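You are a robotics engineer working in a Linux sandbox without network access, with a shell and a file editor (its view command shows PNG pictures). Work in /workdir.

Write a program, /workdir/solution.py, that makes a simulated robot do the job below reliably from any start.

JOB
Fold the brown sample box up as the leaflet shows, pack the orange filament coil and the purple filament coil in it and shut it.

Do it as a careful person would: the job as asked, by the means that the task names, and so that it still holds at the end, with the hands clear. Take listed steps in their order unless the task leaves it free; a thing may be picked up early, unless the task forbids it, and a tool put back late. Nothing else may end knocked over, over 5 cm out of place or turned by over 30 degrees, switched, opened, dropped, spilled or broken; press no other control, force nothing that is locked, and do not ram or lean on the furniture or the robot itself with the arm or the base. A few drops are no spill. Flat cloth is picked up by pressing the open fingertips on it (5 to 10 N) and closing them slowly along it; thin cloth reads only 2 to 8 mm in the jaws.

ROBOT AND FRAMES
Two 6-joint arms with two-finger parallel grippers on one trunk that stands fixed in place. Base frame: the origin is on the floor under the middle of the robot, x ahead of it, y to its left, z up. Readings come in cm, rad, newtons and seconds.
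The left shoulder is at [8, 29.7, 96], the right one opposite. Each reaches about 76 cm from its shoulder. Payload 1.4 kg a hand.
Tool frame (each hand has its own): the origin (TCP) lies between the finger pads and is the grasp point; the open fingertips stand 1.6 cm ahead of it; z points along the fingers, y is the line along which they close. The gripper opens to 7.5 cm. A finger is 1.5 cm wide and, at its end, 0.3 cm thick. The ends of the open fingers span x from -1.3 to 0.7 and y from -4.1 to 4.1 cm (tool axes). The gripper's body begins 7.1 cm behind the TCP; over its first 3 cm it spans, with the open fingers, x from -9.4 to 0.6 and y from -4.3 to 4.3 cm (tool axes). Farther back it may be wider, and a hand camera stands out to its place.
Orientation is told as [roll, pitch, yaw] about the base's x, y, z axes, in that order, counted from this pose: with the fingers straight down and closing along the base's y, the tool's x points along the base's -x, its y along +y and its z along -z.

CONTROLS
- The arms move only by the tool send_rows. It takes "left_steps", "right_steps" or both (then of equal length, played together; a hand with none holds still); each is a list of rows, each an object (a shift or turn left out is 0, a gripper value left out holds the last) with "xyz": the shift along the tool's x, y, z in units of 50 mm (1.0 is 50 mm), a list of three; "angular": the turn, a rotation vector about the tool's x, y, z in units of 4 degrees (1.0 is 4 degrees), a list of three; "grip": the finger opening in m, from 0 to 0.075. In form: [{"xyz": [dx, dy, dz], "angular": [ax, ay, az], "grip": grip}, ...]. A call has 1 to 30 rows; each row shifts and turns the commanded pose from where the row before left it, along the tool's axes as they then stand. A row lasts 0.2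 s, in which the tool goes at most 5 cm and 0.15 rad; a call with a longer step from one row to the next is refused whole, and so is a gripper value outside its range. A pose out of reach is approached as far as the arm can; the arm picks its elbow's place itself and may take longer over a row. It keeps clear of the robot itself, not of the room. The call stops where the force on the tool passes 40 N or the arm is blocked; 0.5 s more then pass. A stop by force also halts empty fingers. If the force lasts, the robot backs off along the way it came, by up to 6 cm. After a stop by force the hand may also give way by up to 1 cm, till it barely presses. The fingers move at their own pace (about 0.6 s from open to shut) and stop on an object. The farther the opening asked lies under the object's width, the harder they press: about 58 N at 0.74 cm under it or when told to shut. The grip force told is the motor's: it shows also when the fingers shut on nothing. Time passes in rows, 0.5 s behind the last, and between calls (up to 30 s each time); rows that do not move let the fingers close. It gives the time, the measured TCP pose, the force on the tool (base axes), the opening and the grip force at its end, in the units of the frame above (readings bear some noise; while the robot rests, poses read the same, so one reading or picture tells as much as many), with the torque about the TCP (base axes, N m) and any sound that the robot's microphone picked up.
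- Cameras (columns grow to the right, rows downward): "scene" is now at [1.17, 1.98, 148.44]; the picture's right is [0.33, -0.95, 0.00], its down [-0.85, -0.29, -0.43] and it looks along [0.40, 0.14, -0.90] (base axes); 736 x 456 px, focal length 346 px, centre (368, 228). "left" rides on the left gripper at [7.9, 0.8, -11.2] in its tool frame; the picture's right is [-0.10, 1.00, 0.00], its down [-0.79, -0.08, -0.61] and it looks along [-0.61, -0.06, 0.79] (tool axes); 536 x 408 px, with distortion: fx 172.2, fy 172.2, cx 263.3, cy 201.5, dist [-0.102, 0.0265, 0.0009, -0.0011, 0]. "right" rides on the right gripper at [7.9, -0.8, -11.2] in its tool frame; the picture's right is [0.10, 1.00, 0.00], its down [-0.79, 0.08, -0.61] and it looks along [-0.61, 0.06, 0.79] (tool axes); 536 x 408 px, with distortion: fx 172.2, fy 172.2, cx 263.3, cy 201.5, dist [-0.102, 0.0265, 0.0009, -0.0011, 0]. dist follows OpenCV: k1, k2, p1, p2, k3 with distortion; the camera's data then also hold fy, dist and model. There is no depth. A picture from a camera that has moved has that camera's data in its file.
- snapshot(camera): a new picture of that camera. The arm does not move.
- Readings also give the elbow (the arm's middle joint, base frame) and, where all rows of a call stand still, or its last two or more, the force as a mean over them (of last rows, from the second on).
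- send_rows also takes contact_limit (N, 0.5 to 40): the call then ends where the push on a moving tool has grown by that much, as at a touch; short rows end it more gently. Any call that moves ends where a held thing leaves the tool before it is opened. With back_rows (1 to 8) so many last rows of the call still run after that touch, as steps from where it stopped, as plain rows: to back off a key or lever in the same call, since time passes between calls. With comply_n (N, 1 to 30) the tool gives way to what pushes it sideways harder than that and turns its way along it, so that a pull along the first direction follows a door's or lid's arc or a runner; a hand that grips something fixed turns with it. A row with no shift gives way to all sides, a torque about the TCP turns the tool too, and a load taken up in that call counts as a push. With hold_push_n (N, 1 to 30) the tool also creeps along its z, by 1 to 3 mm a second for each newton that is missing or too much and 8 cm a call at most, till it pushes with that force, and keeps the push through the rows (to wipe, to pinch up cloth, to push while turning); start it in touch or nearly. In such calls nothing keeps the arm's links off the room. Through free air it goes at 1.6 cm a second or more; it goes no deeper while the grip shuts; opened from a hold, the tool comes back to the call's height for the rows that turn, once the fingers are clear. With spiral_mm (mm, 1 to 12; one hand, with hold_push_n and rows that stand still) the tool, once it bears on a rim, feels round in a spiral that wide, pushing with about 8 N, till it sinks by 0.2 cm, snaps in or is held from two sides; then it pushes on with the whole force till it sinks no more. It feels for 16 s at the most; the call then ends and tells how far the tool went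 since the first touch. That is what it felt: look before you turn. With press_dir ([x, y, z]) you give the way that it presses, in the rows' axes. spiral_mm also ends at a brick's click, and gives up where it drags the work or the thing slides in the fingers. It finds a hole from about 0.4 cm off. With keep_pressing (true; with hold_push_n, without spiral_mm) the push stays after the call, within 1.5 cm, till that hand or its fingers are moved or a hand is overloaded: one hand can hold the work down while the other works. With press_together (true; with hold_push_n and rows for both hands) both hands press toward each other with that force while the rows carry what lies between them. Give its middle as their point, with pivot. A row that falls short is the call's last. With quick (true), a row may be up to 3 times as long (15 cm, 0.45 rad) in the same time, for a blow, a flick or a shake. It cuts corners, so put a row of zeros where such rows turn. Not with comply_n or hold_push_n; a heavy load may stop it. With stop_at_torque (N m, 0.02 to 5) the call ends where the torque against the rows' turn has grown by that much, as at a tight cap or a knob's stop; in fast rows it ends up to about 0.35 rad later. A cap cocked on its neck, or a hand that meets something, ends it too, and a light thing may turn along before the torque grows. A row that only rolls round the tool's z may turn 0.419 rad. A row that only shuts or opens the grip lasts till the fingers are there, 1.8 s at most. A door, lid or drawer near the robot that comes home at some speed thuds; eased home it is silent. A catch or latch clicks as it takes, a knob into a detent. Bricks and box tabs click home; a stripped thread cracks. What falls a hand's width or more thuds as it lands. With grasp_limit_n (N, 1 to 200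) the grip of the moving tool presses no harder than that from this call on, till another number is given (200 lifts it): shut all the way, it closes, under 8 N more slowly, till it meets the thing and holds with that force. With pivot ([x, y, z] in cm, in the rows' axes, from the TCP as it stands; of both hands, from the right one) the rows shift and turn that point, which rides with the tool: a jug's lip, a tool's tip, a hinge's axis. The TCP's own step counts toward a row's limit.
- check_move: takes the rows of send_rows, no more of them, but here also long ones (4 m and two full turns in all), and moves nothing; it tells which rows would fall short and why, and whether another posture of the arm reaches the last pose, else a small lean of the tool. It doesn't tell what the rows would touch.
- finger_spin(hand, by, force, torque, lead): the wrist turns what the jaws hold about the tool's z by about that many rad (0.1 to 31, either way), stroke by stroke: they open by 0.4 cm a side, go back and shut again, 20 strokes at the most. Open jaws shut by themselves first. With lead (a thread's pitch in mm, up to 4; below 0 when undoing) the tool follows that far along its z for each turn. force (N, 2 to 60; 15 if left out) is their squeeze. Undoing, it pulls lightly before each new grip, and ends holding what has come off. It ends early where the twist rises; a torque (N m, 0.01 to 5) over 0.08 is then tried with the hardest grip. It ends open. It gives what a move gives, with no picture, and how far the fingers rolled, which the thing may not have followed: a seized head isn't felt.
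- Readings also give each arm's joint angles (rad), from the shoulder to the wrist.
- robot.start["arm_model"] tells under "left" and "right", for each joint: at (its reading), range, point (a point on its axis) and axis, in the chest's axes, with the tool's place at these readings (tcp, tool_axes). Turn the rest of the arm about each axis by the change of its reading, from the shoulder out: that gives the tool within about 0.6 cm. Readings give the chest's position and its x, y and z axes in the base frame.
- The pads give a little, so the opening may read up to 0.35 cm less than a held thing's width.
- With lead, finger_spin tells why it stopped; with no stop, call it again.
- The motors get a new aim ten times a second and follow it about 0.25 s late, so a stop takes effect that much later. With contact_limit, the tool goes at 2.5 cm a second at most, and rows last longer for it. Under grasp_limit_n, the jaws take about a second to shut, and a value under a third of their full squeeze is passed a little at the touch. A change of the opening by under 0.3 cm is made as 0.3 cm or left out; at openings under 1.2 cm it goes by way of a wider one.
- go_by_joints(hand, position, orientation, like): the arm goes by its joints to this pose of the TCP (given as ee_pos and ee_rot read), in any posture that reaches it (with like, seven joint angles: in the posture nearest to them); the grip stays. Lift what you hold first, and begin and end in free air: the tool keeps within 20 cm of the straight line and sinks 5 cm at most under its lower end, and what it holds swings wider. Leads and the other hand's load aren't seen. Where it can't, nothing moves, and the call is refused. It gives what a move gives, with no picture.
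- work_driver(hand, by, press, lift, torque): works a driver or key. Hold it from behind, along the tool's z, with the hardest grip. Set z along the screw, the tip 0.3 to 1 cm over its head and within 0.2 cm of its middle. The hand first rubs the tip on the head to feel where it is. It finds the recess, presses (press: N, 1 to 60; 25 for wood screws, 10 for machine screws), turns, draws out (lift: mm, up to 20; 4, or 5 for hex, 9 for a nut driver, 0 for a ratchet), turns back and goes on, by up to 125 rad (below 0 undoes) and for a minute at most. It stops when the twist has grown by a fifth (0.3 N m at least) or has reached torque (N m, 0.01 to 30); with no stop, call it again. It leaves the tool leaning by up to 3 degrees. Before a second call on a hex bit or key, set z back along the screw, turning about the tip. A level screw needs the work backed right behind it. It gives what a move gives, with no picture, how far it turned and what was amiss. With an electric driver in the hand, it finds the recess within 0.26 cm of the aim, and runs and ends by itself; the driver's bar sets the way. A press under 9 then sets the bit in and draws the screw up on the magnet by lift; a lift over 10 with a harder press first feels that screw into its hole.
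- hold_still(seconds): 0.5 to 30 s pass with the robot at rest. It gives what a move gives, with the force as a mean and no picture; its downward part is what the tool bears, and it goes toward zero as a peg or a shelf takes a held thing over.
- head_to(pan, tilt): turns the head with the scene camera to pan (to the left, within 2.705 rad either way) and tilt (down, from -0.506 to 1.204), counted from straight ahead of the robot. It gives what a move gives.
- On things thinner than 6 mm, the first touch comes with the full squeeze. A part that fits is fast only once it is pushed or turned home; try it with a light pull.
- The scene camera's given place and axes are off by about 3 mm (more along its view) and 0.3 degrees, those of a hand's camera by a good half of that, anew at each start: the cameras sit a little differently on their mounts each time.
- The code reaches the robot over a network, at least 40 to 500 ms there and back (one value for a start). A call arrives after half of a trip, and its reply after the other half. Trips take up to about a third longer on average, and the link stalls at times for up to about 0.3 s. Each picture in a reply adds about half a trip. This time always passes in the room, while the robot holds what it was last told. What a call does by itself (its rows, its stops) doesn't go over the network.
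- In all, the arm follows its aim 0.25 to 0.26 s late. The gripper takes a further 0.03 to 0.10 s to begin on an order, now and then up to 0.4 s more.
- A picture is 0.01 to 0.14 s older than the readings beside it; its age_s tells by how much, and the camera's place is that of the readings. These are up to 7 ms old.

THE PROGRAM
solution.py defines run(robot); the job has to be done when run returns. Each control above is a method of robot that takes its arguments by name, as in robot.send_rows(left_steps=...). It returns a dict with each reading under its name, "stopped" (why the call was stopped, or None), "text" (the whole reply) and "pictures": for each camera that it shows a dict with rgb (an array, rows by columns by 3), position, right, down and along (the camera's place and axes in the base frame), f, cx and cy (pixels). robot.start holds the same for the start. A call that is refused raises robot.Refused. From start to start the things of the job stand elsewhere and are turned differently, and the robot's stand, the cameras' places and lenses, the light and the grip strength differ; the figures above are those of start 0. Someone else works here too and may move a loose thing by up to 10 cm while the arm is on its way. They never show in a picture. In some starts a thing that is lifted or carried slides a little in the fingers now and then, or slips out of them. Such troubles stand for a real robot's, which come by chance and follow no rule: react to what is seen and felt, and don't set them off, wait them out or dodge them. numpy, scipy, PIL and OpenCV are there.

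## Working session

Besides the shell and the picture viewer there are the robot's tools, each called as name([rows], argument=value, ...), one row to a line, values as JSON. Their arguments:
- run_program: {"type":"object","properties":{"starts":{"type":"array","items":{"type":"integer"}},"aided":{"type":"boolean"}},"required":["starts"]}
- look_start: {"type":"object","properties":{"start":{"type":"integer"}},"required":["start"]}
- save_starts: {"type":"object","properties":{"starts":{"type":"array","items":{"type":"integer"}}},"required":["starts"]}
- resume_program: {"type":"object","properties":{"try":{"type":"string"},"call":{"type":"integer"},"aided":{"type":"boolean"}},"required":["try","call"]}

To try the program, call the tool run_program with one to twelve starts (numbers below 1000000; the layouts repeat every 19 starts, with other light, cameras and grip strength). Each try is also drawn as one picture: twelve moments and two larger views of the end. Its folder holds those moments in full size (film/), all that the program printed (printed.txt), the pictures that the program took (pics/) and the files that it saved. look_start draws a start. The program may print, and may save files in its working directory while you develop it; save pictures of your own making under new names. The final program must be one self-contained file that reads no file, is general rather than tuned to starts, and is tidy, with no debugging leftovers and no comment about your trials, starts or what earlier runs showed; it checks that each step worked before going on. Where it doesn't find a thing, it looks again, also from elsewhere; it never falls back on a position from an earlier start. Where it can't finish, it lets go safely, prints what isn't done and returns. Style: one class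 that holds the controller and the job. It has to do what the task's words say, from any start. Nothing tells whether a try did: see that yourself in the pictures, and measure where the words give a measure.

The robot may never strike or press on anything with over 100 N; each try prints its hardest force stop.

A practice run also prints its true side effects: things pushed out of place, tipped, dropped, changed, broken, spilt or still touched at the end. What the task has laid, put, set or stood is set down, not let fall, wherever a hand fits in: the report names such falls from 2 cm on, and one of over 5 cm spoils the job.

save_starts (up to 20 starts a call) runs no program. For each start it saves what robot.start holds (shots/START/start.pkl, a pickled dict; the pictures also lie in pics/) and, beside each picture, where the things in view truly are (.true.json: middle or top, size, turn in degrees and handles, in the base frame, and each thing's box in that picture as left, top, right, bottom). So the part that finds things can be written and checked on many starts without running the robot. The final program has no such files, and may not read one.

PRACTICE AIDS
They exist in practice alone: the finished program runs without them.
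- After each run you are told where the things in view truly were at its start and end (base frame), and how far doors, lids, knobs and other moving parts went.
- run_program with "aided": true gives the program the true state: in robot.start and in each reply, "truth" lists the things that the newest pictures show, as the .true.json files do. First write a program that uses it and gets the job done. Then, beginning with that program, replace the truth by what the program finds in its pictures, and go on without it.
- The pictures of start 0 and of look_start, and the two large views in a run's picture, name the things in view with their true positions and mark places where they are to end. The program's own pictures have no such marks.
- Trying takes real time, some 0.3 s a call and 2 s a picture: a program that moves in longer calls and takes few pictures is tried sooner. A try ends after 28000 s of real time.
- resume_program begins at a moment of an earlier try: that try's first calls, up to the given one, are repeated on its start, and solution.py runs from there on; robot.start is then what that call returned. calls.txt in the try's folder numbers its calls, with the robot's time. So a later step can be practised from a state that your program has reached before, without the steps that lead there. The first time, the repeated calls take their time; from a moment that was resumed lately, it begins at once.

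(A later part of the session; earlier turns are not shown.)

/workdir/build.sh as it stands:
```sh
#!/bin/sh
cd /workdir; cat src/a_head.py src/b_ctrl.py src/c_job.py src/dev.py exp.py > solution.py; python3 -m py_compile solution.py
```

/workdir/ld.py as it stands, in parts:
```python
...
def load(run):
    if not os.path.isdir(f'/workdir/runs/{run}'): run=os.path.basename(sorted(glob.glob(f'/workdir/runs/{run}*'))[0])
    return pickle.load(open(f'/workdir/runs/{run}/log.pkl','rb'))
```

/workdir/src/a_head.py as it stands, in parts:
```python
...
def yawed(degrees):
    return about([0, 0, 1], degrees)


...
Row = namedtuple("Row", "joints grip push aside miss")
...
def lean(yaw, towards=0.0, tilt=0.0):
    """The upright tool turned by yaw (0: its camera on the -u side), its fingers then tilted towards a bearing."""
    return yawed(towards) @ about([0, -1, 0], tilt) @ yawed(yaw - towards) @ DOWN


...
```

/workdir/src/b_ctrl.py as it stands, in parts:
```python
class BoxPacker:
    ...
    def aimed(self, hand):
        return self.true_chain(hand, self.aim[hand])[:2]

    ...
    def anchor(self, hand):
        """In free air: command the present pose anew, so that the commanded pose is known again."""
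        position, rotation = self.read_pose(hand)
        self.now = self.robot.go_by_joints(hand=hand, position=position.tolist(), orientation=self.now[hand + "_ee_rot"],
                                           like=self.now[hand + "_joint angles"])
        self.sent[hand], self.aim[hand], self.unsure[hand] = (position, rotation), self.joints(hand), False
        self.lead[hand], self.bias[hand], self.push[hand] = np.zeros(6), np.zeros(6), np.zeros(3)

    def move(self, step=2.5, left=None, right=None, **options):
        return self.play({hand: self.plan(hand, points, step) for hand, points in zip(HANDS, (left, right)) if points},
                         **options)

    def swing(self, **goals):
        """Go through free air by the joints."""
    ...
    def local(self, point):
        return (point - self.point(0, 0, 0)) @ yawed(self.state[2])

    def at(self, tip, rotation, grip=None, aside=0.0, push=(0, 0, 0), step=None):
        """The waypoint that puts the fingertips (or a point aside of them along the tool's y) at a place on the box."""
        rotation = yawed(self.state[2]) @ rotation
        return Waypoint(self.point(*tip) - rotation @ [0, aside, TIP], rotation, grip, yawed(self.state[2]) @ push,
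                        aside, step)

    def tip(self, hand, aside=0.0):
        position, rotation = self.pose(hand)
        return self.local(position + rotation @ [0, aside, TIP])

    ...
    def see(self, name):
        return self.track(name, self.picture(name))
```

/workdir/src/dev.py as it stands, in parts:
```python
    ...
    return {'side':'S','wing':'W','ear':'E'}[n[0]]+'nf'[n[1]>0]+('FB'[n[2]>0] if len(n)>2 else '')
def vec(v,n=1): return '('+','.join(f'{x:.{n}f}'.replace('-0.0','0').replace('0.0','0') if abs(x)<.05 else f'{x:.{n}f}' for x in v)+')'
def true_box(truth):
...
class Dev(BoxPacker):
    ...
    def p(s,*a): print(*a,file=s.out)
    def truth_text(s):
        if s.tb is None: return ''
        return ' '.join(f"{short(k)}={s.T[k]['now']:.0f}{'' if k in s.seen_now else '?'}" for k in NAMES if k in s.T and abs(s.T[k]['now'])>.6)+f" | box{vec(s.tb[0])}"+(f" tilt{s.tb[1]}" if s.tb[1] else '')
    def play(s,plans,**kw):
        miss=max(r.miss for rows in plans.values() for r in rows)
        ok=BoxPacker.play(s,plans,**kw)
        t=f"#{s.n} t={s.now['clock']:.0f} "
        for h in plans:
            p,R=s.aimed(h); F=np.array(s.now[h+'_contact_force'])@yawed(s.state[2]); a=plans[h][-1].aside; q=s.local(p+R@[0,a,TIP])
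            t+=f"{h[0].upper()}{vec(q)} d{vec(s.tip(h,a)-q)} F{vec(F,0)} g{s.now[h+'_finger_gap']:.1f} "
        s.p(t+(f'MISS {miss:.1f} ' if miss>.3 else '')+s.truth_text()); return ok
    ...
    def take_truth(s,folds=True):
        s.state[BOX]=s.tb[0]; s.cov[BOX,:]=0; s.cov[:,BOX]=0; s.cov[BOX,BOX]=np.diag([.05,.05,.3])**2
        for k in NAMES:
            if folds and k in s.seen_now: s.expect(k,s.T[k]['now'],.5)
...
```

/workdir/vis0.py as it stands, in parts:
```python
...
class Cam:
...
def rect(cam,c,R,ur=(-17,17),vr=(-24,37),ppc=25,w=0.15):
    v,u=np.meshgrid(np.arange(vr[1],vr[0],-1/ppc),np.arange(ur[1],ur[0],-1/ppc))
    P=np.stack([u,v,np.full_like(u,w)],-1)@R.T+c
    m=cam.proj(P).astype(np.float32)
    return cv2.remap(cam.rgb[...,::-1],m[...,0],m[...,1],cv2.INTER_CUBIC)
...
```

```bash
cd /workdir; cat runs/010*/trace.txt | cut -c1-200
```

```text
RESUMED ('009_start18', 31) ee diff ['(02,01,00)', '(00,00,00)']
   TEXT stopped in row 4 (left hand): the held thing left the tool; CMD=MEAS
#32 t=61 L(-8.0,-0.1,0) d(0,0,0) F(-0,0,-0) g2.9 Sn=12 | box(38.1,9.3,2.9)
   outer (-11.06,-0.12,2.71) inner (-8.92,-0.07,0.82) grip 0.0 Sn 12.4
#33 t=62 L(-6.9,0,-1.2) d(-1.7,0.4,1.7) F(3,-4,5) g7.5 Sn=8 | box(38.1,9.7,2.9) tilt1
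   outer (-14.83,0.06,4.65) inner (-8.65,0.41,0.50) grip 0.1 Sn 7.9
   REST Sn=8 | box(38.1,9.7,2.9) tilt1
#35 see left share 0.45 (0.1s) est Sn=2 (38.5,9.3,2.9) TRUE Sn=8 | box(38.1,9.7,2.9) tilt1
#36 t=68 L(-6.9,0,-1.2) d(-1.9,0.3,1.6) F(-3,-4,12) g7.4 front=1 back=2 Sn=6 | box(38.1,9.7,2.7) tilt6
   outer (-16.29,0.16,1.12) inner (-8.90,0.33,0.38) grip 0.1 Sn 6.5
#37 t=69 L(-6.9,0,-1.2) d(-0.4,0.3,1.5) F(-7,2,9) g5.9 front=1 back=2 Sn=6 | box(39.6,10.1,5.3) tilt6
   outer (-13.31,0.37,0.51) inner (-7.37,0.34,0.26) grip 0.2 Sn 6.1
#38 t=70 L(-6.9,0,-1.2) d(-0.5,0.3,1.5) F(-7,1,11) g5.0 front=1 back=2 Sn=6 Wn=1 | box(39.6,10.0,4.7) tilt6
   outer (-12.39,0.37,0.55) inner (-7.43,0.30,0.32) grip 0.0 Sn 6.0
#39 t=71 L(-6.9,0,-1.2) d(-0.7,0.4,1.5) F(-7,1,13) g4.2 front=1 back=2 Sn=6 Wn=1 | box(39.5,10.0,4.6) tilt6
   outer (-11.69,0.48,0.44) inner (-7.50,0.42,0.25) grip 0.1 Sn 6.0
#40 t=72 L(-6.9,0,-1.2) d(-0.7,0.4,1.5) F(-6,1,12) g3.0 front=1 back=2 Sn=6 Wn=1 | box(39.4,9.9,4.2) tilt6
   outer (-10.58,0.43,0.40) inner (-7.63,0.39,0.26) grip 0.2 Sn 5.9
#41 t=73 L(-6.9,0,-1.2) d(-0.8,0.3,1.5) F(-7,1,12) g2.1 front=1 back=2 Sn=6 Wn=1 | box(39.4,9.9,3.8) tilt6
   outer (-9.74,0.38,0.39) inner (-7.65,0.35,0.28) grip 0.1 Sn 5.8
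#42 t=74 L(-6.9,0,-1.2) d(-0.8,0.4,1.5) F(-6,1,11) g1.1 front=1 back=2 Sn=6 Wn=1 | box(39.3,9.9,3.6) tilt6
   outer (-8.76,0.40,0.34) inner (-7.70,0.38,0.28) grip 0.2 Sn 5.9
#43 t=75 L(-6.9,0,-1.2) d(-0.6,0.5,1.5) F(1,-3,9) g4.0 front=1 back=2 Sn=6 Wn=1 | box(39.5,10.1,4.4) tilt6
   outer (-11.48,0.40,0.48) inner (-7.52,0.46,0.30) grip 0.0 Sn 5.6
   REST front=1 back=2 Sn=6 Wn=1 | box(39.6,10.1,4.4) tilt6
#45 t=80 L(-7.1,0,-1.2) d(-0.4,0.3,1.4) F(-4,2,10) g0.0 front=1 back=2 Sn=6 Wn=1 | box(39.1,9.7,2.7) tilt6
   outer (-7.92,0.33,0.24) inner (-7.92,0.33,0.24) grip 38.6 Sn 5.8
#46 t=83 L(-6.0,0,-1.0) d(-0.6,0.7,1.4) F(0,-2,8) g5.0 front=1 back=1 Sn=6 Wn=1 | box(40.2,10.2,3.5) tilt4
   outer (-11.61,0.65,0.43) inner (-6.63,0.72,0.38) grip 0.1 Sn 6.5
   REST front=1 back=1 Sn=6 Wn=1 | box(40.2,10.2,3.5) tilt4
#48 see scene share 0.16 (0.1s) est Sn=2 (38.5,9.3,2.9) TRUE front=1 back=1 Sn=6 Wn=1 | box(40.2,10.2,3.5) tilt4
#49 t=89 L(-7.1,0,-1.2) d(-0.5,0.5,1.3) F(-3,2,8) g0.0 front=1 back=1 Sn=5 Wn=1 | box(39.6,9.7,1.5) tilt5
   outer (-7.97,0.52,0.26) inner (-7.97,0.52,0.26) grip 16.0 Sn 4.8
#50 t=92 L(-6.0,0,-1.0) d(-1.8,0.6,1.3) F(-2,-4,10) g4.9 front=1 back=1 Sn=5 Wn=1 | box(39.7,9.8,1.8) tilt5
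   outer (-12.76,0.50,0.63) inner (-7.87,0.59,0.32) grip 0.1 Sn 4.7
   REST front=1 back=1 Sn=5 Wn=1 | box(39.7,9.8,1.8) tilt5
#52 see scene share 0.12 (0.1s) est Sn=2 (38.5,9.3,2.9) TRUE front=1 back=1 Sn=5 Wn=1 | box(39.7,9.8,1.8) tilt5
#53 t=99 L(-7.1,0,-1.2) d(-1.3,0.5,1.3) F(-4,1,5) g0.0 front=1 back=2 Sn=6 Wn=1 | box(39.4,9.6,1.1) tilt6
   outer (-8.72,0.51,0.34) inner (-8.72,0.51,0.34) grip 0.0 Sn 5.7
#54 t=103 L(-6.0,0,-1.0) d(-2.6,0.5,1.4) F(-3,-4,11) g5.0 front=1 back=1 Sn=5 Wn=1 | box(39.6,9.7,1.4) tilt5
   outer (-13.56,0.43,0.81) inner (-8.62,0.54,0.38) grip 0.2 Sn 5.3
   REST front=1 back=1 Sn=5 Wn=1 | box(39.6,9.7,1.5) tilt5
#56 see scene share 0.19 (0.1s) est Sn=2 (38.5,9.3,2.9) TRUE front=1 back=1 Sn=5 Wn=1 | box(39.6,9.7,1.5) tilt5
   REST front=1 back=1 Sn=5 Wn=1 | box(39.7,9.8,1.6) tilt5
#58 t=128 L(-7.7,0,3.0) d(-0.1,0.6,0.2) F(-1,-0,-2) g3.0 Sn=18 Wn=1 | box(41.6,10.7,4.5)
   outer (-9.31,0.60,3.23) inner (-6.29,0.56,3.21) grip 0.1 Sn 17.5
   REST Sn=18 Wn=1 | box(41.6,10.7,4.5)
#60 t=132 L(-7.7,0,10.0) d(0,0.6,0) F(-0,-1,-3) g0.0 Sn=18 Wn=1 | box(41.6,10.7,4.5)
   outer (-7.63,0.63,9.98) inner (-7.63,0.63,9.98) grip 23.7 Sn 17.5
   REST Sn=18 Wn=1 | box(41.6,10.7,4.5)
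#62 see scene share 0.19 (0.1s) est Sn=5 (39.7,9.8,1.6) TRUE Sn=18 Wn=1 | box(41.6,10.7,4.5)
#63 see left share 0.12 (0.1s) est Sn=5 (39.7,9.8,1.6) TRUE Sn=18 Wn=1 | box(41.6,10.7,4.5)
{'name': 'brown sample box', 'centre': [41.6, 10.7, 74.2], 'size': [15.3, 16.3, 0.3], 'yaw': 4.0, 'tilt': 0, 'foot_top_z': [74.0, 74.3]}
#64 t=136 L(-7.7,0,3.0) d(0.1,0.4,-0.1) F(-1,-1,2) g0.0 Sn=18 Wn=1 | box(41.6,10.7,4.5)
   outer (-7.54,0.35,2.87) inner (-7.54,0.35,2.87) grip 23.5 Sn 17.5
#65 t=139 L(-5.2,0,9.0) d(0.1,0.4,0.1) F(-1,0,-3) g5.0 Sn=18 Wn=1 | box(41.6,10.7,4.5)
   outer (-10.06,0.51,9.06) inner (-5.06,0.43,9.06) grip 0.0 Sn 17.5
#66 see scene share 0.20 (0.1s) est Sn=5 (39.7,9.8,1.6) TRUE Sn=18 Wn=1 | box(41.6,10.7,4.5)
```

```bash
cd /workdir; cat vis0.py | head -40; cat tab.py | head -40
```

```text
import numpy as np,cv2,pickle,json
from scipy.spatial.transform import Rotation as Rot
from scipy.optimize import least_squares
np.set_printoptions(precision=2,suppress=True,linewidth=200)
class Cam:
    def __init__(s,p):
        s.p=np.array(p['position'],float); R=np.array([p['right'],p['down'],p['along']],float).T
        u,_,vt=np.linalg.svd(R); s.R=u@vt
        s.f=p['f']; s.c=np.array([p['cx'],p['cy']]); s.k=np.array(p.get('dist',np.zeros(5)),float); s.rgb=p.get('rgb')
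    def proj(s,P):
        Q=(np.asarray(P,float)-s.p)@s.R; z=np.maximum(Q[...,2],1e-3); x=Q[...,0]/z; y=Q[...,1]/z
        r2=np.minimum(x*x+y*y,20); k1,k2,p1,p2,k3=s.k; g=1+r2*(k1+r2*(k2+r2*k3))
        return np.stack([x*g+2*p1*x*y+p2*(r2+2*x*x),y*g+p1*(r2+2*y*y)+2*p2*x*y],-1)*s.f+s.c
    def ray(s,uv):
        K=np.array([[s.f,0,s.c[0]],[0,s.f,s.c[1]],[0,0,1.]])
        n=cv2.undistortPointsIter(np.array(uv,float).reshape(-1,1,2),K,s.k,None,None,(3,50,1e-9)).reshape(-1,2)
        return np.c_[n,np.ones(len(n))]@s.R.T
    def hit(s,uv,z):
        d=s.ray(uv); return s.p+d*((z-s.p[2])/d[:,2])[:,None]
def boxT(c,yaw):
    a=np.radians(yaw); return np.array(c,float),np.array([[np.cos(a),-np.sin(a),0],[np.sin(a),np.cos(a),0],[0,0,1]])
def rect(cam,c,R,ur=(-17,17),vr=(-24,37),ppc=25,w=0.15):
    v,u=np.meshgrid(np.arange(vr[1],vr[0],-1/ppc),np.arange(ur[1],ur[0],-1/ppc))
    P=np.stack([u,v,np.full_like(u,w)],-1)@R.T+c
    m=cam.proj(P).astype(np.float32)
    return cv2.remap(cam.rgb[...,::-1],m[...,0],m[...,1],cv2.INTER_CUBIC)
def pics(run,cam=None):
    return [(i,c,p) for i,r in enumerate(pickle.load(open(run+'/log.pkl','rb'))) for c,p in r['pictures'].items() if cam in(None,c)]
import json,pickle,numpy as np
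for i in range(19):
    T={}
    for c in ('left','right','scene'):
        for t in json.load(open(f'shots/{i}/pics/000_{c}.true.json'))['things']: T[t['name']]=t
    d=pickle.load(open(f'shots/{i}/start.pkl','rb'))
    b=T['brown sample box']
    print(i,b['centre'],b['size'],b['yaw'],b['foot_top_z'],'O',T['orange filament coil']['centre'],T['orange filament coil']['size'],'P',T['purple filament coil']['centre'],T['purple filament coil']['size'],'L',d['left_ee_pos'],'R',d['right_ee_pos'],d['pictures']['scene']['position'],d['pictures']['scene']['f'],d['head pan, tilt'])
    if i==0: print(list(T))
    other=[k for k in T if not k.startswith('brown') and 'filament' not in k]
    if other: print(other)
```

```bash
cd /workdir; python3 - <<'E'
from vis0 import *
ims=[]
for i in range(19):
    d=pickle.load(open(f'shots/{i}/start.pkl','rb')); cam=Cam(d['pictures']['scene'])
    ppc=3.2
    im=rect(cam,np.array([0,0,74.]),np.eye(3),(5,95),(-45,75),ppc,0).copy()
    for x in range(10,95,10): cv2.line(im,(0,int((95-x)*ppc)),(12,int((95-x)*ppc)),(255,0,0),1); cv2.putText(im,str(x),(12,int((95-x)*ppc)+4),0,.35,(255,0,0),1)
    for y in (-30,0,30,60): cv2.line(im,(int((75-y)*ppc),im.shape[0]-10),(int((75-y)*ppc),im.shape[0]),(0,0,255),2)
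    cv2.putText(im,str(i),(im.shape[1]-30,18),0,.6,(0,255,255),2); ims.append(im)
ims.append(np.zeros_like(ims[0]))
cv2.imwrite('v/a.png',np.vstack([np.hstack(ims[i:i+5]) for i in range(0,20,5)]))
E
```

```text
(no output)
```

View /workdir/v/a.png

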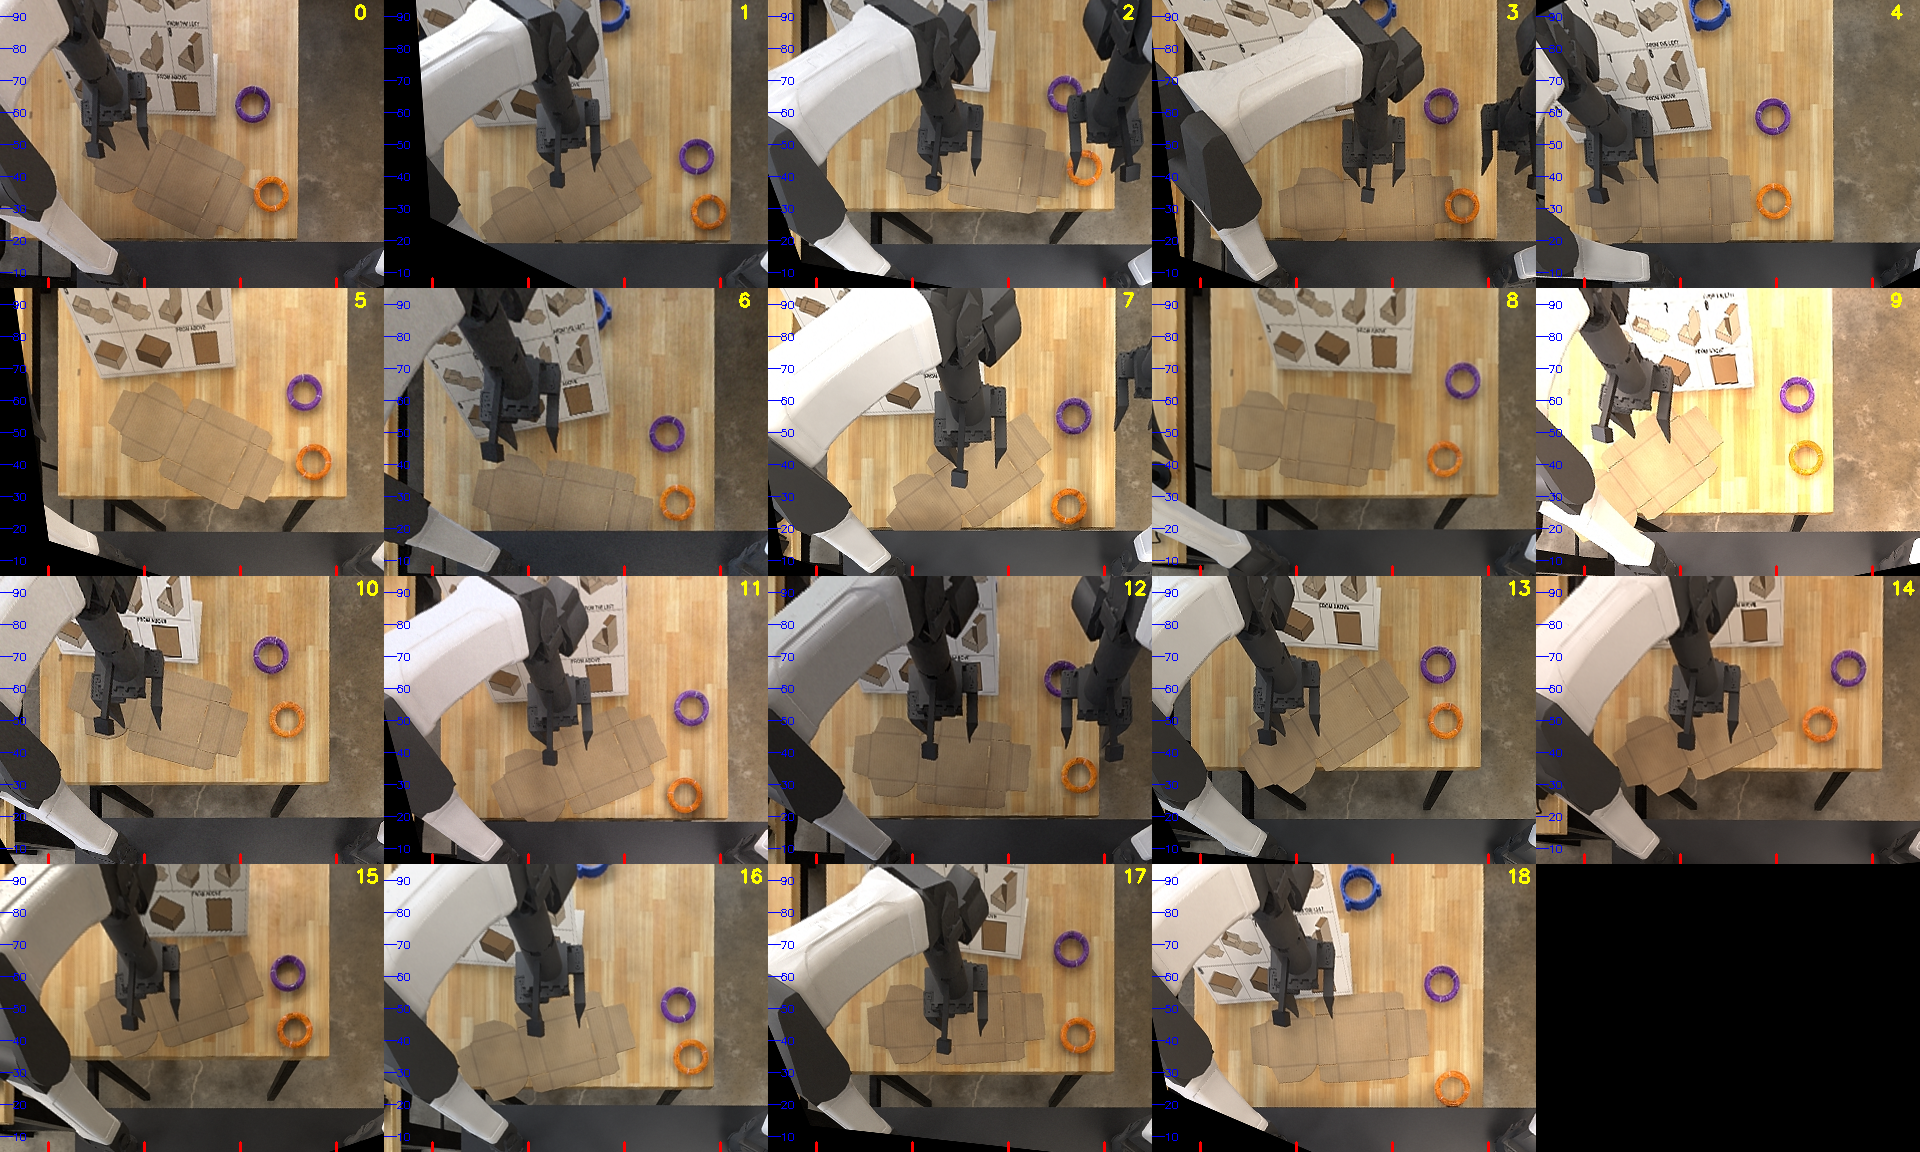

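```bash
cd /workdir; python3 - <<'E'
s=open('src/dev.py').read()
s=s.replace("""def vec(v,n=1): return '('+','.join(f'{x:.{n}f}'.replace('-0.0','0').replace('0.0','0') if abs(x)<.05 else f'{x:.{n}f}' for x in v)+')'""","""def vec(v,n=1): return '('+','.join('0' if abs(x)<.5*10.**-n else f'{x:.{n}f}' for x in v)+')'""")
s=s.replace("if k in s.T and abs(s.T[k]['now'])>.6)","if k in s.T and abs(s.T[k]['now'])>2.5)")
open('src/dev.py','w').write(s)
E
cat > exp.py <<'E'
def calib(d):
    d.take_truth()
    for k in range(2):
        d.swing(left=d.at((-3,12+3*k,10-4*k),lean(-10-40*k,-30,15+20*k),0))
        d.see('left')
def rest(d,t=2):
    d.now=d.robot.hold_still(seconds=t); d.p('   REST',d.truth_text())
def pry(d,name,crease,b,width,yaw,N,F,full):
    e=np.array([np.cos(np.radians(b)),np.sin(np.radians(b)),0]); c=np.array([*crease,0.])
    sg=-np.sign(lean(yaw)[:,1]@e); d0=7.5-width-.6
    def P(roll,w,g,f=0,inside=d0,grip=None,step=None,mid=False):
        R=lean(yaw,b+180,roll); p=d.at(c-e*inside+[0,0,w],R,g if grip is None else grip,sg*g/2,f*R[:,2],step)
        return p._replace(aside=0) if mid else p
    def tips(tag=''):
        g=d.now['left_finger_gap']; o,i=d.tip('left',-sg*g/2),d.tip('left',sg*g/2); t=d.tb[0]; sh=d.local(np.array([t[0],t[1],74]))
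        d.p(f"     {tag} outer {(o-c-sh)@e:.2f},{o[2]:.2f} inner {(i-c-sh)@e:.2f},{i[2]:.2f} gap {g} grip {d.now['left_grip_force']} angle {d.T[name]['now']}"); return g
    d.take_truth(); d.p('PRY',name,N,F)
    d.move(left=[d.at(d.tip('left')*[1,1,0]+[0,0,8],lean(0)if 0 else yawed(-d.state[2])@d.aimed('left')[1])])
    d.swing(left=P(3,8,7.5)); d.move(left=[P(3,2,7.5)]); d.see('left')
    for k in range(4 if full else 1):
        d.move(step=.8,left=[P(2.5,1,7.5),P(2.3,.3,7.5),P(2.3,.3,7.5,F,mid=True)]); tips('down')
        g=7.5
        if k:
            g=min(7.5,width*np.cos(np.radians(d.T[name]['now']))+d0+.4); d.move(step=.8,left=[P(2.3,.3,g,F*.6,mid=True)])
        d.play({'left':[Row(d.aim['left'],0,d.push['left'],0,0)]},grasp_limit_n=N if k==0 else 9); g=tips('shut')
        if g<2.5: break
        ins=-(d.tip('left',sg*g/2)-c)@e
        ok=d.move(step=1.2,left=[P(-3,.3,g,F,ins,0,.6),P(-28 if k==0 else -33,.3,g-.2,F*.8,ins,0)]); g=tips('roll')
        d.grip['left']=g
        d.move(step=1.2,left=[P(-25,.6,g+1,0,ins),P(-15,1.5,7.5,0,ins+.3),P(2.5,1.2,7.5,0,d0)],grasp_limit_n=200); tips('free')
        if d.unsure['left']: d.anchor('left')
        d.take_truth(); d.see('left')
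    if full:
        d.grip['left']=g
        d.move(step=1,left=[P(0,.3,.6,8,.2),P(0,.3,.3,8,.15,0)],grasp_limit_n=200); tips('clamp')
        d.move(step=1,left=[P(-15,.3,.3,8,.15,0)]); tips('over')
        d.move(step=1,left=[P(0,.5,.3,0,.15,0),P(0,1,.3,0,.15,3),P(0,8,.3,0,.15,3)]); tips('end'); d.take_truth(); d.see('left'); d.see('scene')
def experiment(d):
    d.swing(right=d.at((25,-38,22),lean(0),0))
    calib(d); d.see('scene')
    N,F={41:(15,24),36:(22,26),39:(10,22)}[int(round(d.tb[0][0]))]
    pry(d,'flap',(0,29.29),90,5.01,0,N,F,False)
    pry(d,('wing',1),(7.2,23),0,5,-90,N,F,False)
    pry(d,('wing',-1),(-7.2,23),180,5,-90,N,F,False)
    pry(d,('side',-1),(-7.65,3),180,5.8,-90,N,F,True)
    pry(d,('side',1),(7.65,3),0,5.8,-90,N,F,True)
    pry(d,'inner',(0,-14.0),-90,6.25,0,N,F,False)
E
./build.sh
```

```text
(no output)
```

run_program(starts=[18,12,16], aided=true)

```text
start 18: the program ran to its end; ended at 218 s after 93 calls; force stops 1, the hardest at 40 N; side effects: none; picture: runs/011_start18/film.png
truly, at the start (base frame, cm): brown sample box middle [40.6, 9.7, 74.1], turned 4.0 degrees; orange filament coil middle [24.6, -18.2, 74.8], turned -127.0 degrees; brown sample box inside top [40.6, 9.9, 74.3], turned 4.0 degrees; purple filament coil middle [56.6, -15.0, 74.8], turned 155.0 degrees; brown sample box back wall middle [39.8, 20.8, 74.1], turned to -0.0 degrees (shut 90.0, open 0.0); brown sample box left back ear middle [29.3, 19.6, 74.1], turned to 0.0 degrees (shut 90.0, open 0.0); brown sample box left side middle [30.1, 8.9, 74.1], turned to -0.0 degrees (shut 90.0, open 0.0); brown sample box lid middle [38.9, 31.3, 74.1], turned to 0.0 degrees (shut 90.0, open 0.0); brown sample box left lid wing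 middle [29.5, 30.9, 74.1], turned to 0.0 degrees (shut 90.0, open 0.0); brown sample box right back ear middle [50.3, 21.3, 74.1], turned to 0.0 degrees (shut 90.0, open 0.0); brown sample box right side middle [51.2, 10.5, 74.1], turned to -0.0 degrees (shut 90.0, open 0.0); brown sample box front wall middle [41.5, -1.3, 74.1], turned to -0.0 degrees (shut 90.0, open 0.0); brown sample box left front ear middle [31.0, -1.8, 74.1], turned to -0.0 degrees (shut 90.0, open 0.0); brown sample box right lid wing middle [48.3, 32.4, 74.1], turned to 0.0 degrees (shut 90.0, open 0.0); brown sample box wall top middle [41.7, -4.5, 74.1], turned to -0.0 degrees (shut 90.0, open 0.0); brown sample box right front ear middle [52.0, -0.2, 74.1], turned to -0.0 degrees (shut 90.0, open 0.0)
truly, at the end (base frame, cm): brown sample box middle [40.6, 13.9, 74.2], turned 11.0 degrees; orange filament coil middle [24.6, -18.2, 74.8], turned -127.0 degrees; brown sample box inside top [40.5, 14.0, 74.3], turned 11.0 degrees; purple filament coil middle [56.6, -15.0, 74.8], turned 155.0 degrees; brown sample box inner wall middle [43.9, -3.3, 74.2], turned to 2.0 degrees (shut 90.0, open 0.0); brown sample box wall top middle [43.3, -0.2, 74.1], turned to -0.0 degrees (shut 90.0, open 0.0); brown sample box front wall middle [42.7, 3.0, 74.2], turned to -0.0 degrees (shut 90.0, open 0.0); brown sample box right front ear middle [51.9, 5.1, 76.4], turned to 0.2 degrees (shut 90.0, open 0.0); brown sample box left front ear middle [32.3, 1.3, 74.4], turned to 0.3 degrees (shut 90.0, open 0.0); brown sample box right side middle [49.9, 15.7, 76.4], turned to 50.5 degrees (shut 90.0, open 0.0); brown sample box left side middle [30.2, 11.8, 74.4], turned to 5.0 degrees (shut 90.0, open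 0.0); brown sample box back wall middle [38.4, 24.7, 74.2], turned to -0.0 degrees (shut 90.0, open 0.0); brown sample box right back ear middle [47.8, 26.2, 76.4], turned to 0.2 degrees (shut 90.0, open 0.0); brown sample box left back ear middle [28.2, 22.4, 74.4], turned to 0.6 degrees (shut 90.0, open 0.0); brown sample box lid middle [36.4, 35.1, 74.1], turned to 0.0 degrees (shut 90.0, open 0.0); brown sample box right lid wing middle [45.6, 37.2, 74.4], turned to 6.6 degrees (shut 90.0, open 0.0)
truly, parts that move: brown sample box back wall turns from 90 (shut) to 0 (open) degrees: -0 at the start, -0.2 to 0.2 on the way, -0 at the end; brown sample box left back ear turns from 90 (shut) to 0 (open) degrees: 0 at the start, 0 to 1.3 on the way, 0.6 at the end; brown sample box left side turns from 90 (shut) to 0 (open) degrees: -0 at the start, -0 to 5 on the way, 5 at the end; brown sample box lid turns from 90 (shut) to 0 (open) degrees: 0 at the start, -0.2 to 0.2 on the way, 0 at the end; brown sample box left lid wing turns from 90 (shut) to 0 (open) degrees: 0 at the start, 0 to 7.7 on the way, 6.6 at the end; brown sample box right back ear turns from 90 (shut) to 0 (open) degrees: 0 at the start, 0 to 0.2 on the way, 0.2 at the end; brown sample box right side turns from 90 (shut) to 0 (open) degrees: -0 at the start, -0 to 99.8 on the way, 50.5 at the end; brown sample box front wall turns from 90 (shut) to 0 (open) degrees: -0 at the start, -0.1 to 0.4 on the way, -0 at the end

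start 12: the program ran to its end; ended at 224 s after 102 calls; force stops 1, the hardest at 40 N; side effects: none; picture: runs/011_start12/film.png
truly, at the start (base frame, cm): brown sample box middle [36.4, 14.1, 74.2], turned -5.0 degrees; orange filament coil middle [32.3, -21.4, 74.8], turned 78.0 degrees; brown sample box inside top [36.4, 14.3, 74.3], turned -5.0 degrees; purple filament coil middle [61.8, -16.3, 74.8], turned -154.0 degrees; brown sample box left side middle [25.9, 15.0, 74.2], turned to -0.0 degrees (shut 90.0, open 0.0); brown sample box left front ear middle [25.0, 4.3, 74.2], turned to 0.0 degrees (shut 90.0, open 0.0); brown sample box front wall middle [35.5, 3.1, 74.2], turned to 0.0 degrees (shut 90.0, open 0.0); brown sample box wall top middle [35.2, -0.1, 74.2], turned to -0.0 degrees (shut 90.0, open 0.0); brown sample box inner wall middle [35.0, -3.3, 74.2], turned to -0.0 degrees (shut 90.0, open 0.0); brown sample box left back ear middle [26.8, 25.7, 74.2], turned to -0.0 degrees (shut 90.0, open 0.0); brown sample box back wall middle [37.3, 25.2, 74.2], turned to -0.1 degrees (shut 90.0, open 0.0); brown sample box right side middle [46.9, 13.3, 74.2], turned to -0.0 degrees (shut 90.0, open 0.0); brown sample box right front ear middle [46.0, 2.5, 74.2], turned to 0.0 degrees (shut 90.0, open 0.0); brown sample box right back ear middle [47.8, 24.0, 74.2], turned to -0.0 degrees (shut 90.0, open 0.0); brown sample box lid middle [38.2, 35.7, 74.2], turned to 0.0 degrees (shut 90.0, open 0.0); brown sample box left lid wing middle [28.8, 36.8, 74.2], turned to -0.0 degrees (shut 90.0, open 0.0)
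truly, at the end (base frame, cm): brown sample box middle [34.3, 16.8, 74.2], turned -3.0 degrees; orange filament coil middle [32.3, -21.4, 74.8], turned 78.0 degrees; brown sample box inside top [34.3, 16.9, 74.3], turned -3.0 degrees; purple filament coil middle [61.8, -16.3, 74.8], turned -154.0 degrees; brown sample box inner wall middle [33.6, -0.7, 74.5], turned to 8.0 degrees (shut 90.0, open 0.0); brown sample box wall top middle [33.7, 2.5, 74.2], turned to -0.1 degrees (shut 90.0, open 0.0); brown sample box front wall middle [33.9, 5.7, 74.2], turned to -0.0 degrees (shut 90.0, open 0.0); brown sample box right front ear middle [44.4, 5.6, 74.3], turned to 0.4 degrees (shut 90.0, open 0.0); brown sample box left front ear middle [23.3, 6.5, 74.2], turned to 0.2 degrees (shut 90.0, open 0.0); brown sample box right side middle [44.9, 16.3, 74.3], turned to 3.0 degrees (shut 90.0, open 0.0); brown sample box left side middle [23.8, 17.2, 74.2], turned to 0.2 degrees (shut 90.0, open 0.0); brown sample box back wall middle [34.8, 27.8, 74.1], turned to 0.0 degrees (shut 90.0, open 0.0); brown sample box right back ear middle [45.3, 27.1, 74.3], turned to 1.0 degrees (shut 90.0, open 0.0); brown sample box left back ear middle [24.3, 28.0, 74.2], turned to 0.2 degrees (shut 90.0, open 0.0); brown sample box lid middle [35.3, 38.4, 74.1], turned to -0.0 degrees (shut 90.0, open 0.0); brown sample box left lid wing middle [25.9, 39.1, 74.3], turned to 5.0 degrees (shut 90.0, open 0.0)
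truly, parts that move: brown sample box left side turns from 90 (shut) to 0 (open) degrees: -0 at the start, -0 to 2.4 on the way, 0.2 at the end; brown sample box left front ear turns from 90 (shut) to 0 (open) degrees: 0 at the start, 0 to 0.2 on the way, 0.2 at the end; brown sample box front wall turns from 90 (shut) to 0 (open) degrees: 0 at the start, -0.1 to 0.2 on the way, -0 at the end; brown sample box wall top turns from 90 (shut) to 0 (open) degrees: -0 at the start, -0.1 to 4 on the way, -0.1 at the end; brown sample box inner wall turns from 90 (shut) to 0 (open) degrees: -0 at the start, -0 to 29.2 on the way, 8 at the end; brown sample box left back ear turns from 90 (shut) to 0 (open) degrees: -0 at the start, -0 to 0.3 on the way, 0.2 at the end; brown sample box back wall turns from 90 (shut) to 0 (open) degrees: -0.1 at the start, -0.3 to 0.2 on the way, 0 at the end; brown sample box right side turns from 90 (shut) to 0 (open) degrees: -0 at the start, -0 to 3.6 on the way, 3 at the end

start 16: the program ran to its end; ended at 255 s after 110 calls; force stops 3, the hardest at 40 N; side effects: none; picture: runs/011_start16/film.png
truly, at the start (base frame, cm): brown sample box middle [38.9, 18.0, 74.1], turned 15.0 degrees; orange filament coil middle [33.9, -20.4, 74.8], turned -92.0 degrees; brown sample box inside top [38.9, 18.2, 74.3], turned 15.0 degrees; purple filament coil middle [50.0, -16.6, 74.8], turned 62.0 degrees; brown sample box left side middle [28.7, 15.3, 74.1], turned to -0.0 degrees (shut 90.0, open 0.0); brown sample box left front ear middle [31.5, 4.9, 74.1], turned to -0.0 degrees (shut 90.0, open 0.0); brown sample box left back ear middle [26.0, 25.7, 74.1], turned to 0.0 degrees (shut 90.0, open 0.0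); brown sample box front wall middle [41.7, 7.3, 74.1], turned to -0.0 degrees (shut 90.0, open 0.0); brown sample box back wall middle [36.1, 28.7, 74.1], turned to -0.0 degrees (shut 90.0, open 0.0); brown sample box wall top middle [42.6, 4.2, 74.1], turned to -0.0 degrees (shut 90.0, open 0.0); brown sample box inner wall middle [43.4, 1.1, 74.1], turned to -0.0 degrees (shut 90.0, open 0.0); brown sample box right side middle [49.1, 20.7, 74.1], turned to -0.0 degrees (shut 90.0, open 0.0); brown sample box right front ear middle [51.9, 10.3, 74.1], turned to -0.0 degrees (shut 90.0, open 0.0); brown sample box right back ear middle [46.4, 31.1, 74.1], turned to 0.0 degrees (shut 90.0, open 0.0); brown sample box left lid wing middle [24.2, 36.9, 74.1], turned to 0.0 degrees (shut 90.0, open 0.0); brown sample box lid middle [33.4, 38.9, 74.1], turned to -0.0 degrees (shut 90.0, open 0.0)
truly, at the end (base frame, cm): brown sample box middle [38.6, 19.8, 74.2], turned 14.0 degrees; orange filament coil middle [33.9, -20.4, 74.8], turned -92.0 degrees; brown sample box inside top [38.6, 20.0, 74.3], turned 14.0 degrees; purple filament coil middle [50.0, -16.6, 74.8], turned 62.0 degrees; brown sample box wall top middle [42.2, 6.0, 74.2], turned to 0.6 degrees (shut 90.0, open 0.0); brown sample box inner wall middle [43.0, 2.9, 74.2], turned to -0.3 degrees (shut 90.0, open 0.0); brown sample box front wall middle [41.4, 9.1, 74.1], turned to 0.0 degrees (shut 90.0, open 0.0); brown sample box right front ear middle [51.5, 12.0, 74.5], turned to 0.4 degrees (shut 90.0, open 0.0); brown sample box left front ear middle [31.1, 6.8, 74.2], turned to 0.3 degrees (shut 90.0, open 0.0); brown sample box right side middle [48.8, 22.5, 74.5], turned to 6.3 degrees (shut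 90.0, open 0.0); brown sample box left side middle [28.4, 17.2, 74.2], turned to 0.2 degrees (shut 90.0, open 0.0); brown sample box back wall middle [35.9, 30.6, 74.2], turned to -0.0 degrees (shut 90.0, open 0.0); brown sample box right back ear middle [46.2, 32.9, 74.5], turned to 0.6 degrees (shut 90.0, open 0.0); brown sample box left back ear middle [25.7, 27.7, 74.2], turned to 0.4 degrees (shut 90.0, open 0.0); brown sample box lid middle [33.3, 40.8, 74.1], turned to 0.0 degrees (shut 90.0, open 0.0); brown sample box right lid wing middle [42.3, 43.5, 74.2], turned to 1.1 degrees (shut 90.0, open 0.0)
truly, parts that move: brown sample box left side turns from 90 (shut) to 0 (open) degrees: -0 at the start, -0 to 1.9 on the way, 0.2 at the end; brown sample box left front ear turns from 90 (shut) to 0 (open) degrees: -0 at the start, -0 to 0.4 on the way, 0.3 at the end; brown sample box left back ear turns from 90 (shut) to 0 (open) degrees: 0 at the start, 0 to 0.5 on the way, 0.4 at the end; brown sample box front wall turns from 90 (shut) to 0 (open) degrees: -0 at the start, -0.1 to 0.4 on the way, 0 at the end; brown sample box back wall turns from 90 (shut) to 0 (open) degrees: -0 at the start, -0.1 to 0.3 on the way, -0 at the end; brown sample box wall top turns from 90 (shut) to 0 (open) degrees: -0 at the start, -0.1 to 0.6 on the way, 0.6 at the end; brown sample box inner wall turns from 90 (shut) to 0 (open) degrees: -0 at the start, -0.3 to -0 on the way, -0.3 at the end; brown sample box right side turns from 90 (shut) to 0 (open) degrees: -0 at the start, -0 to 7.2 on the way, 6.3 at the end
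```

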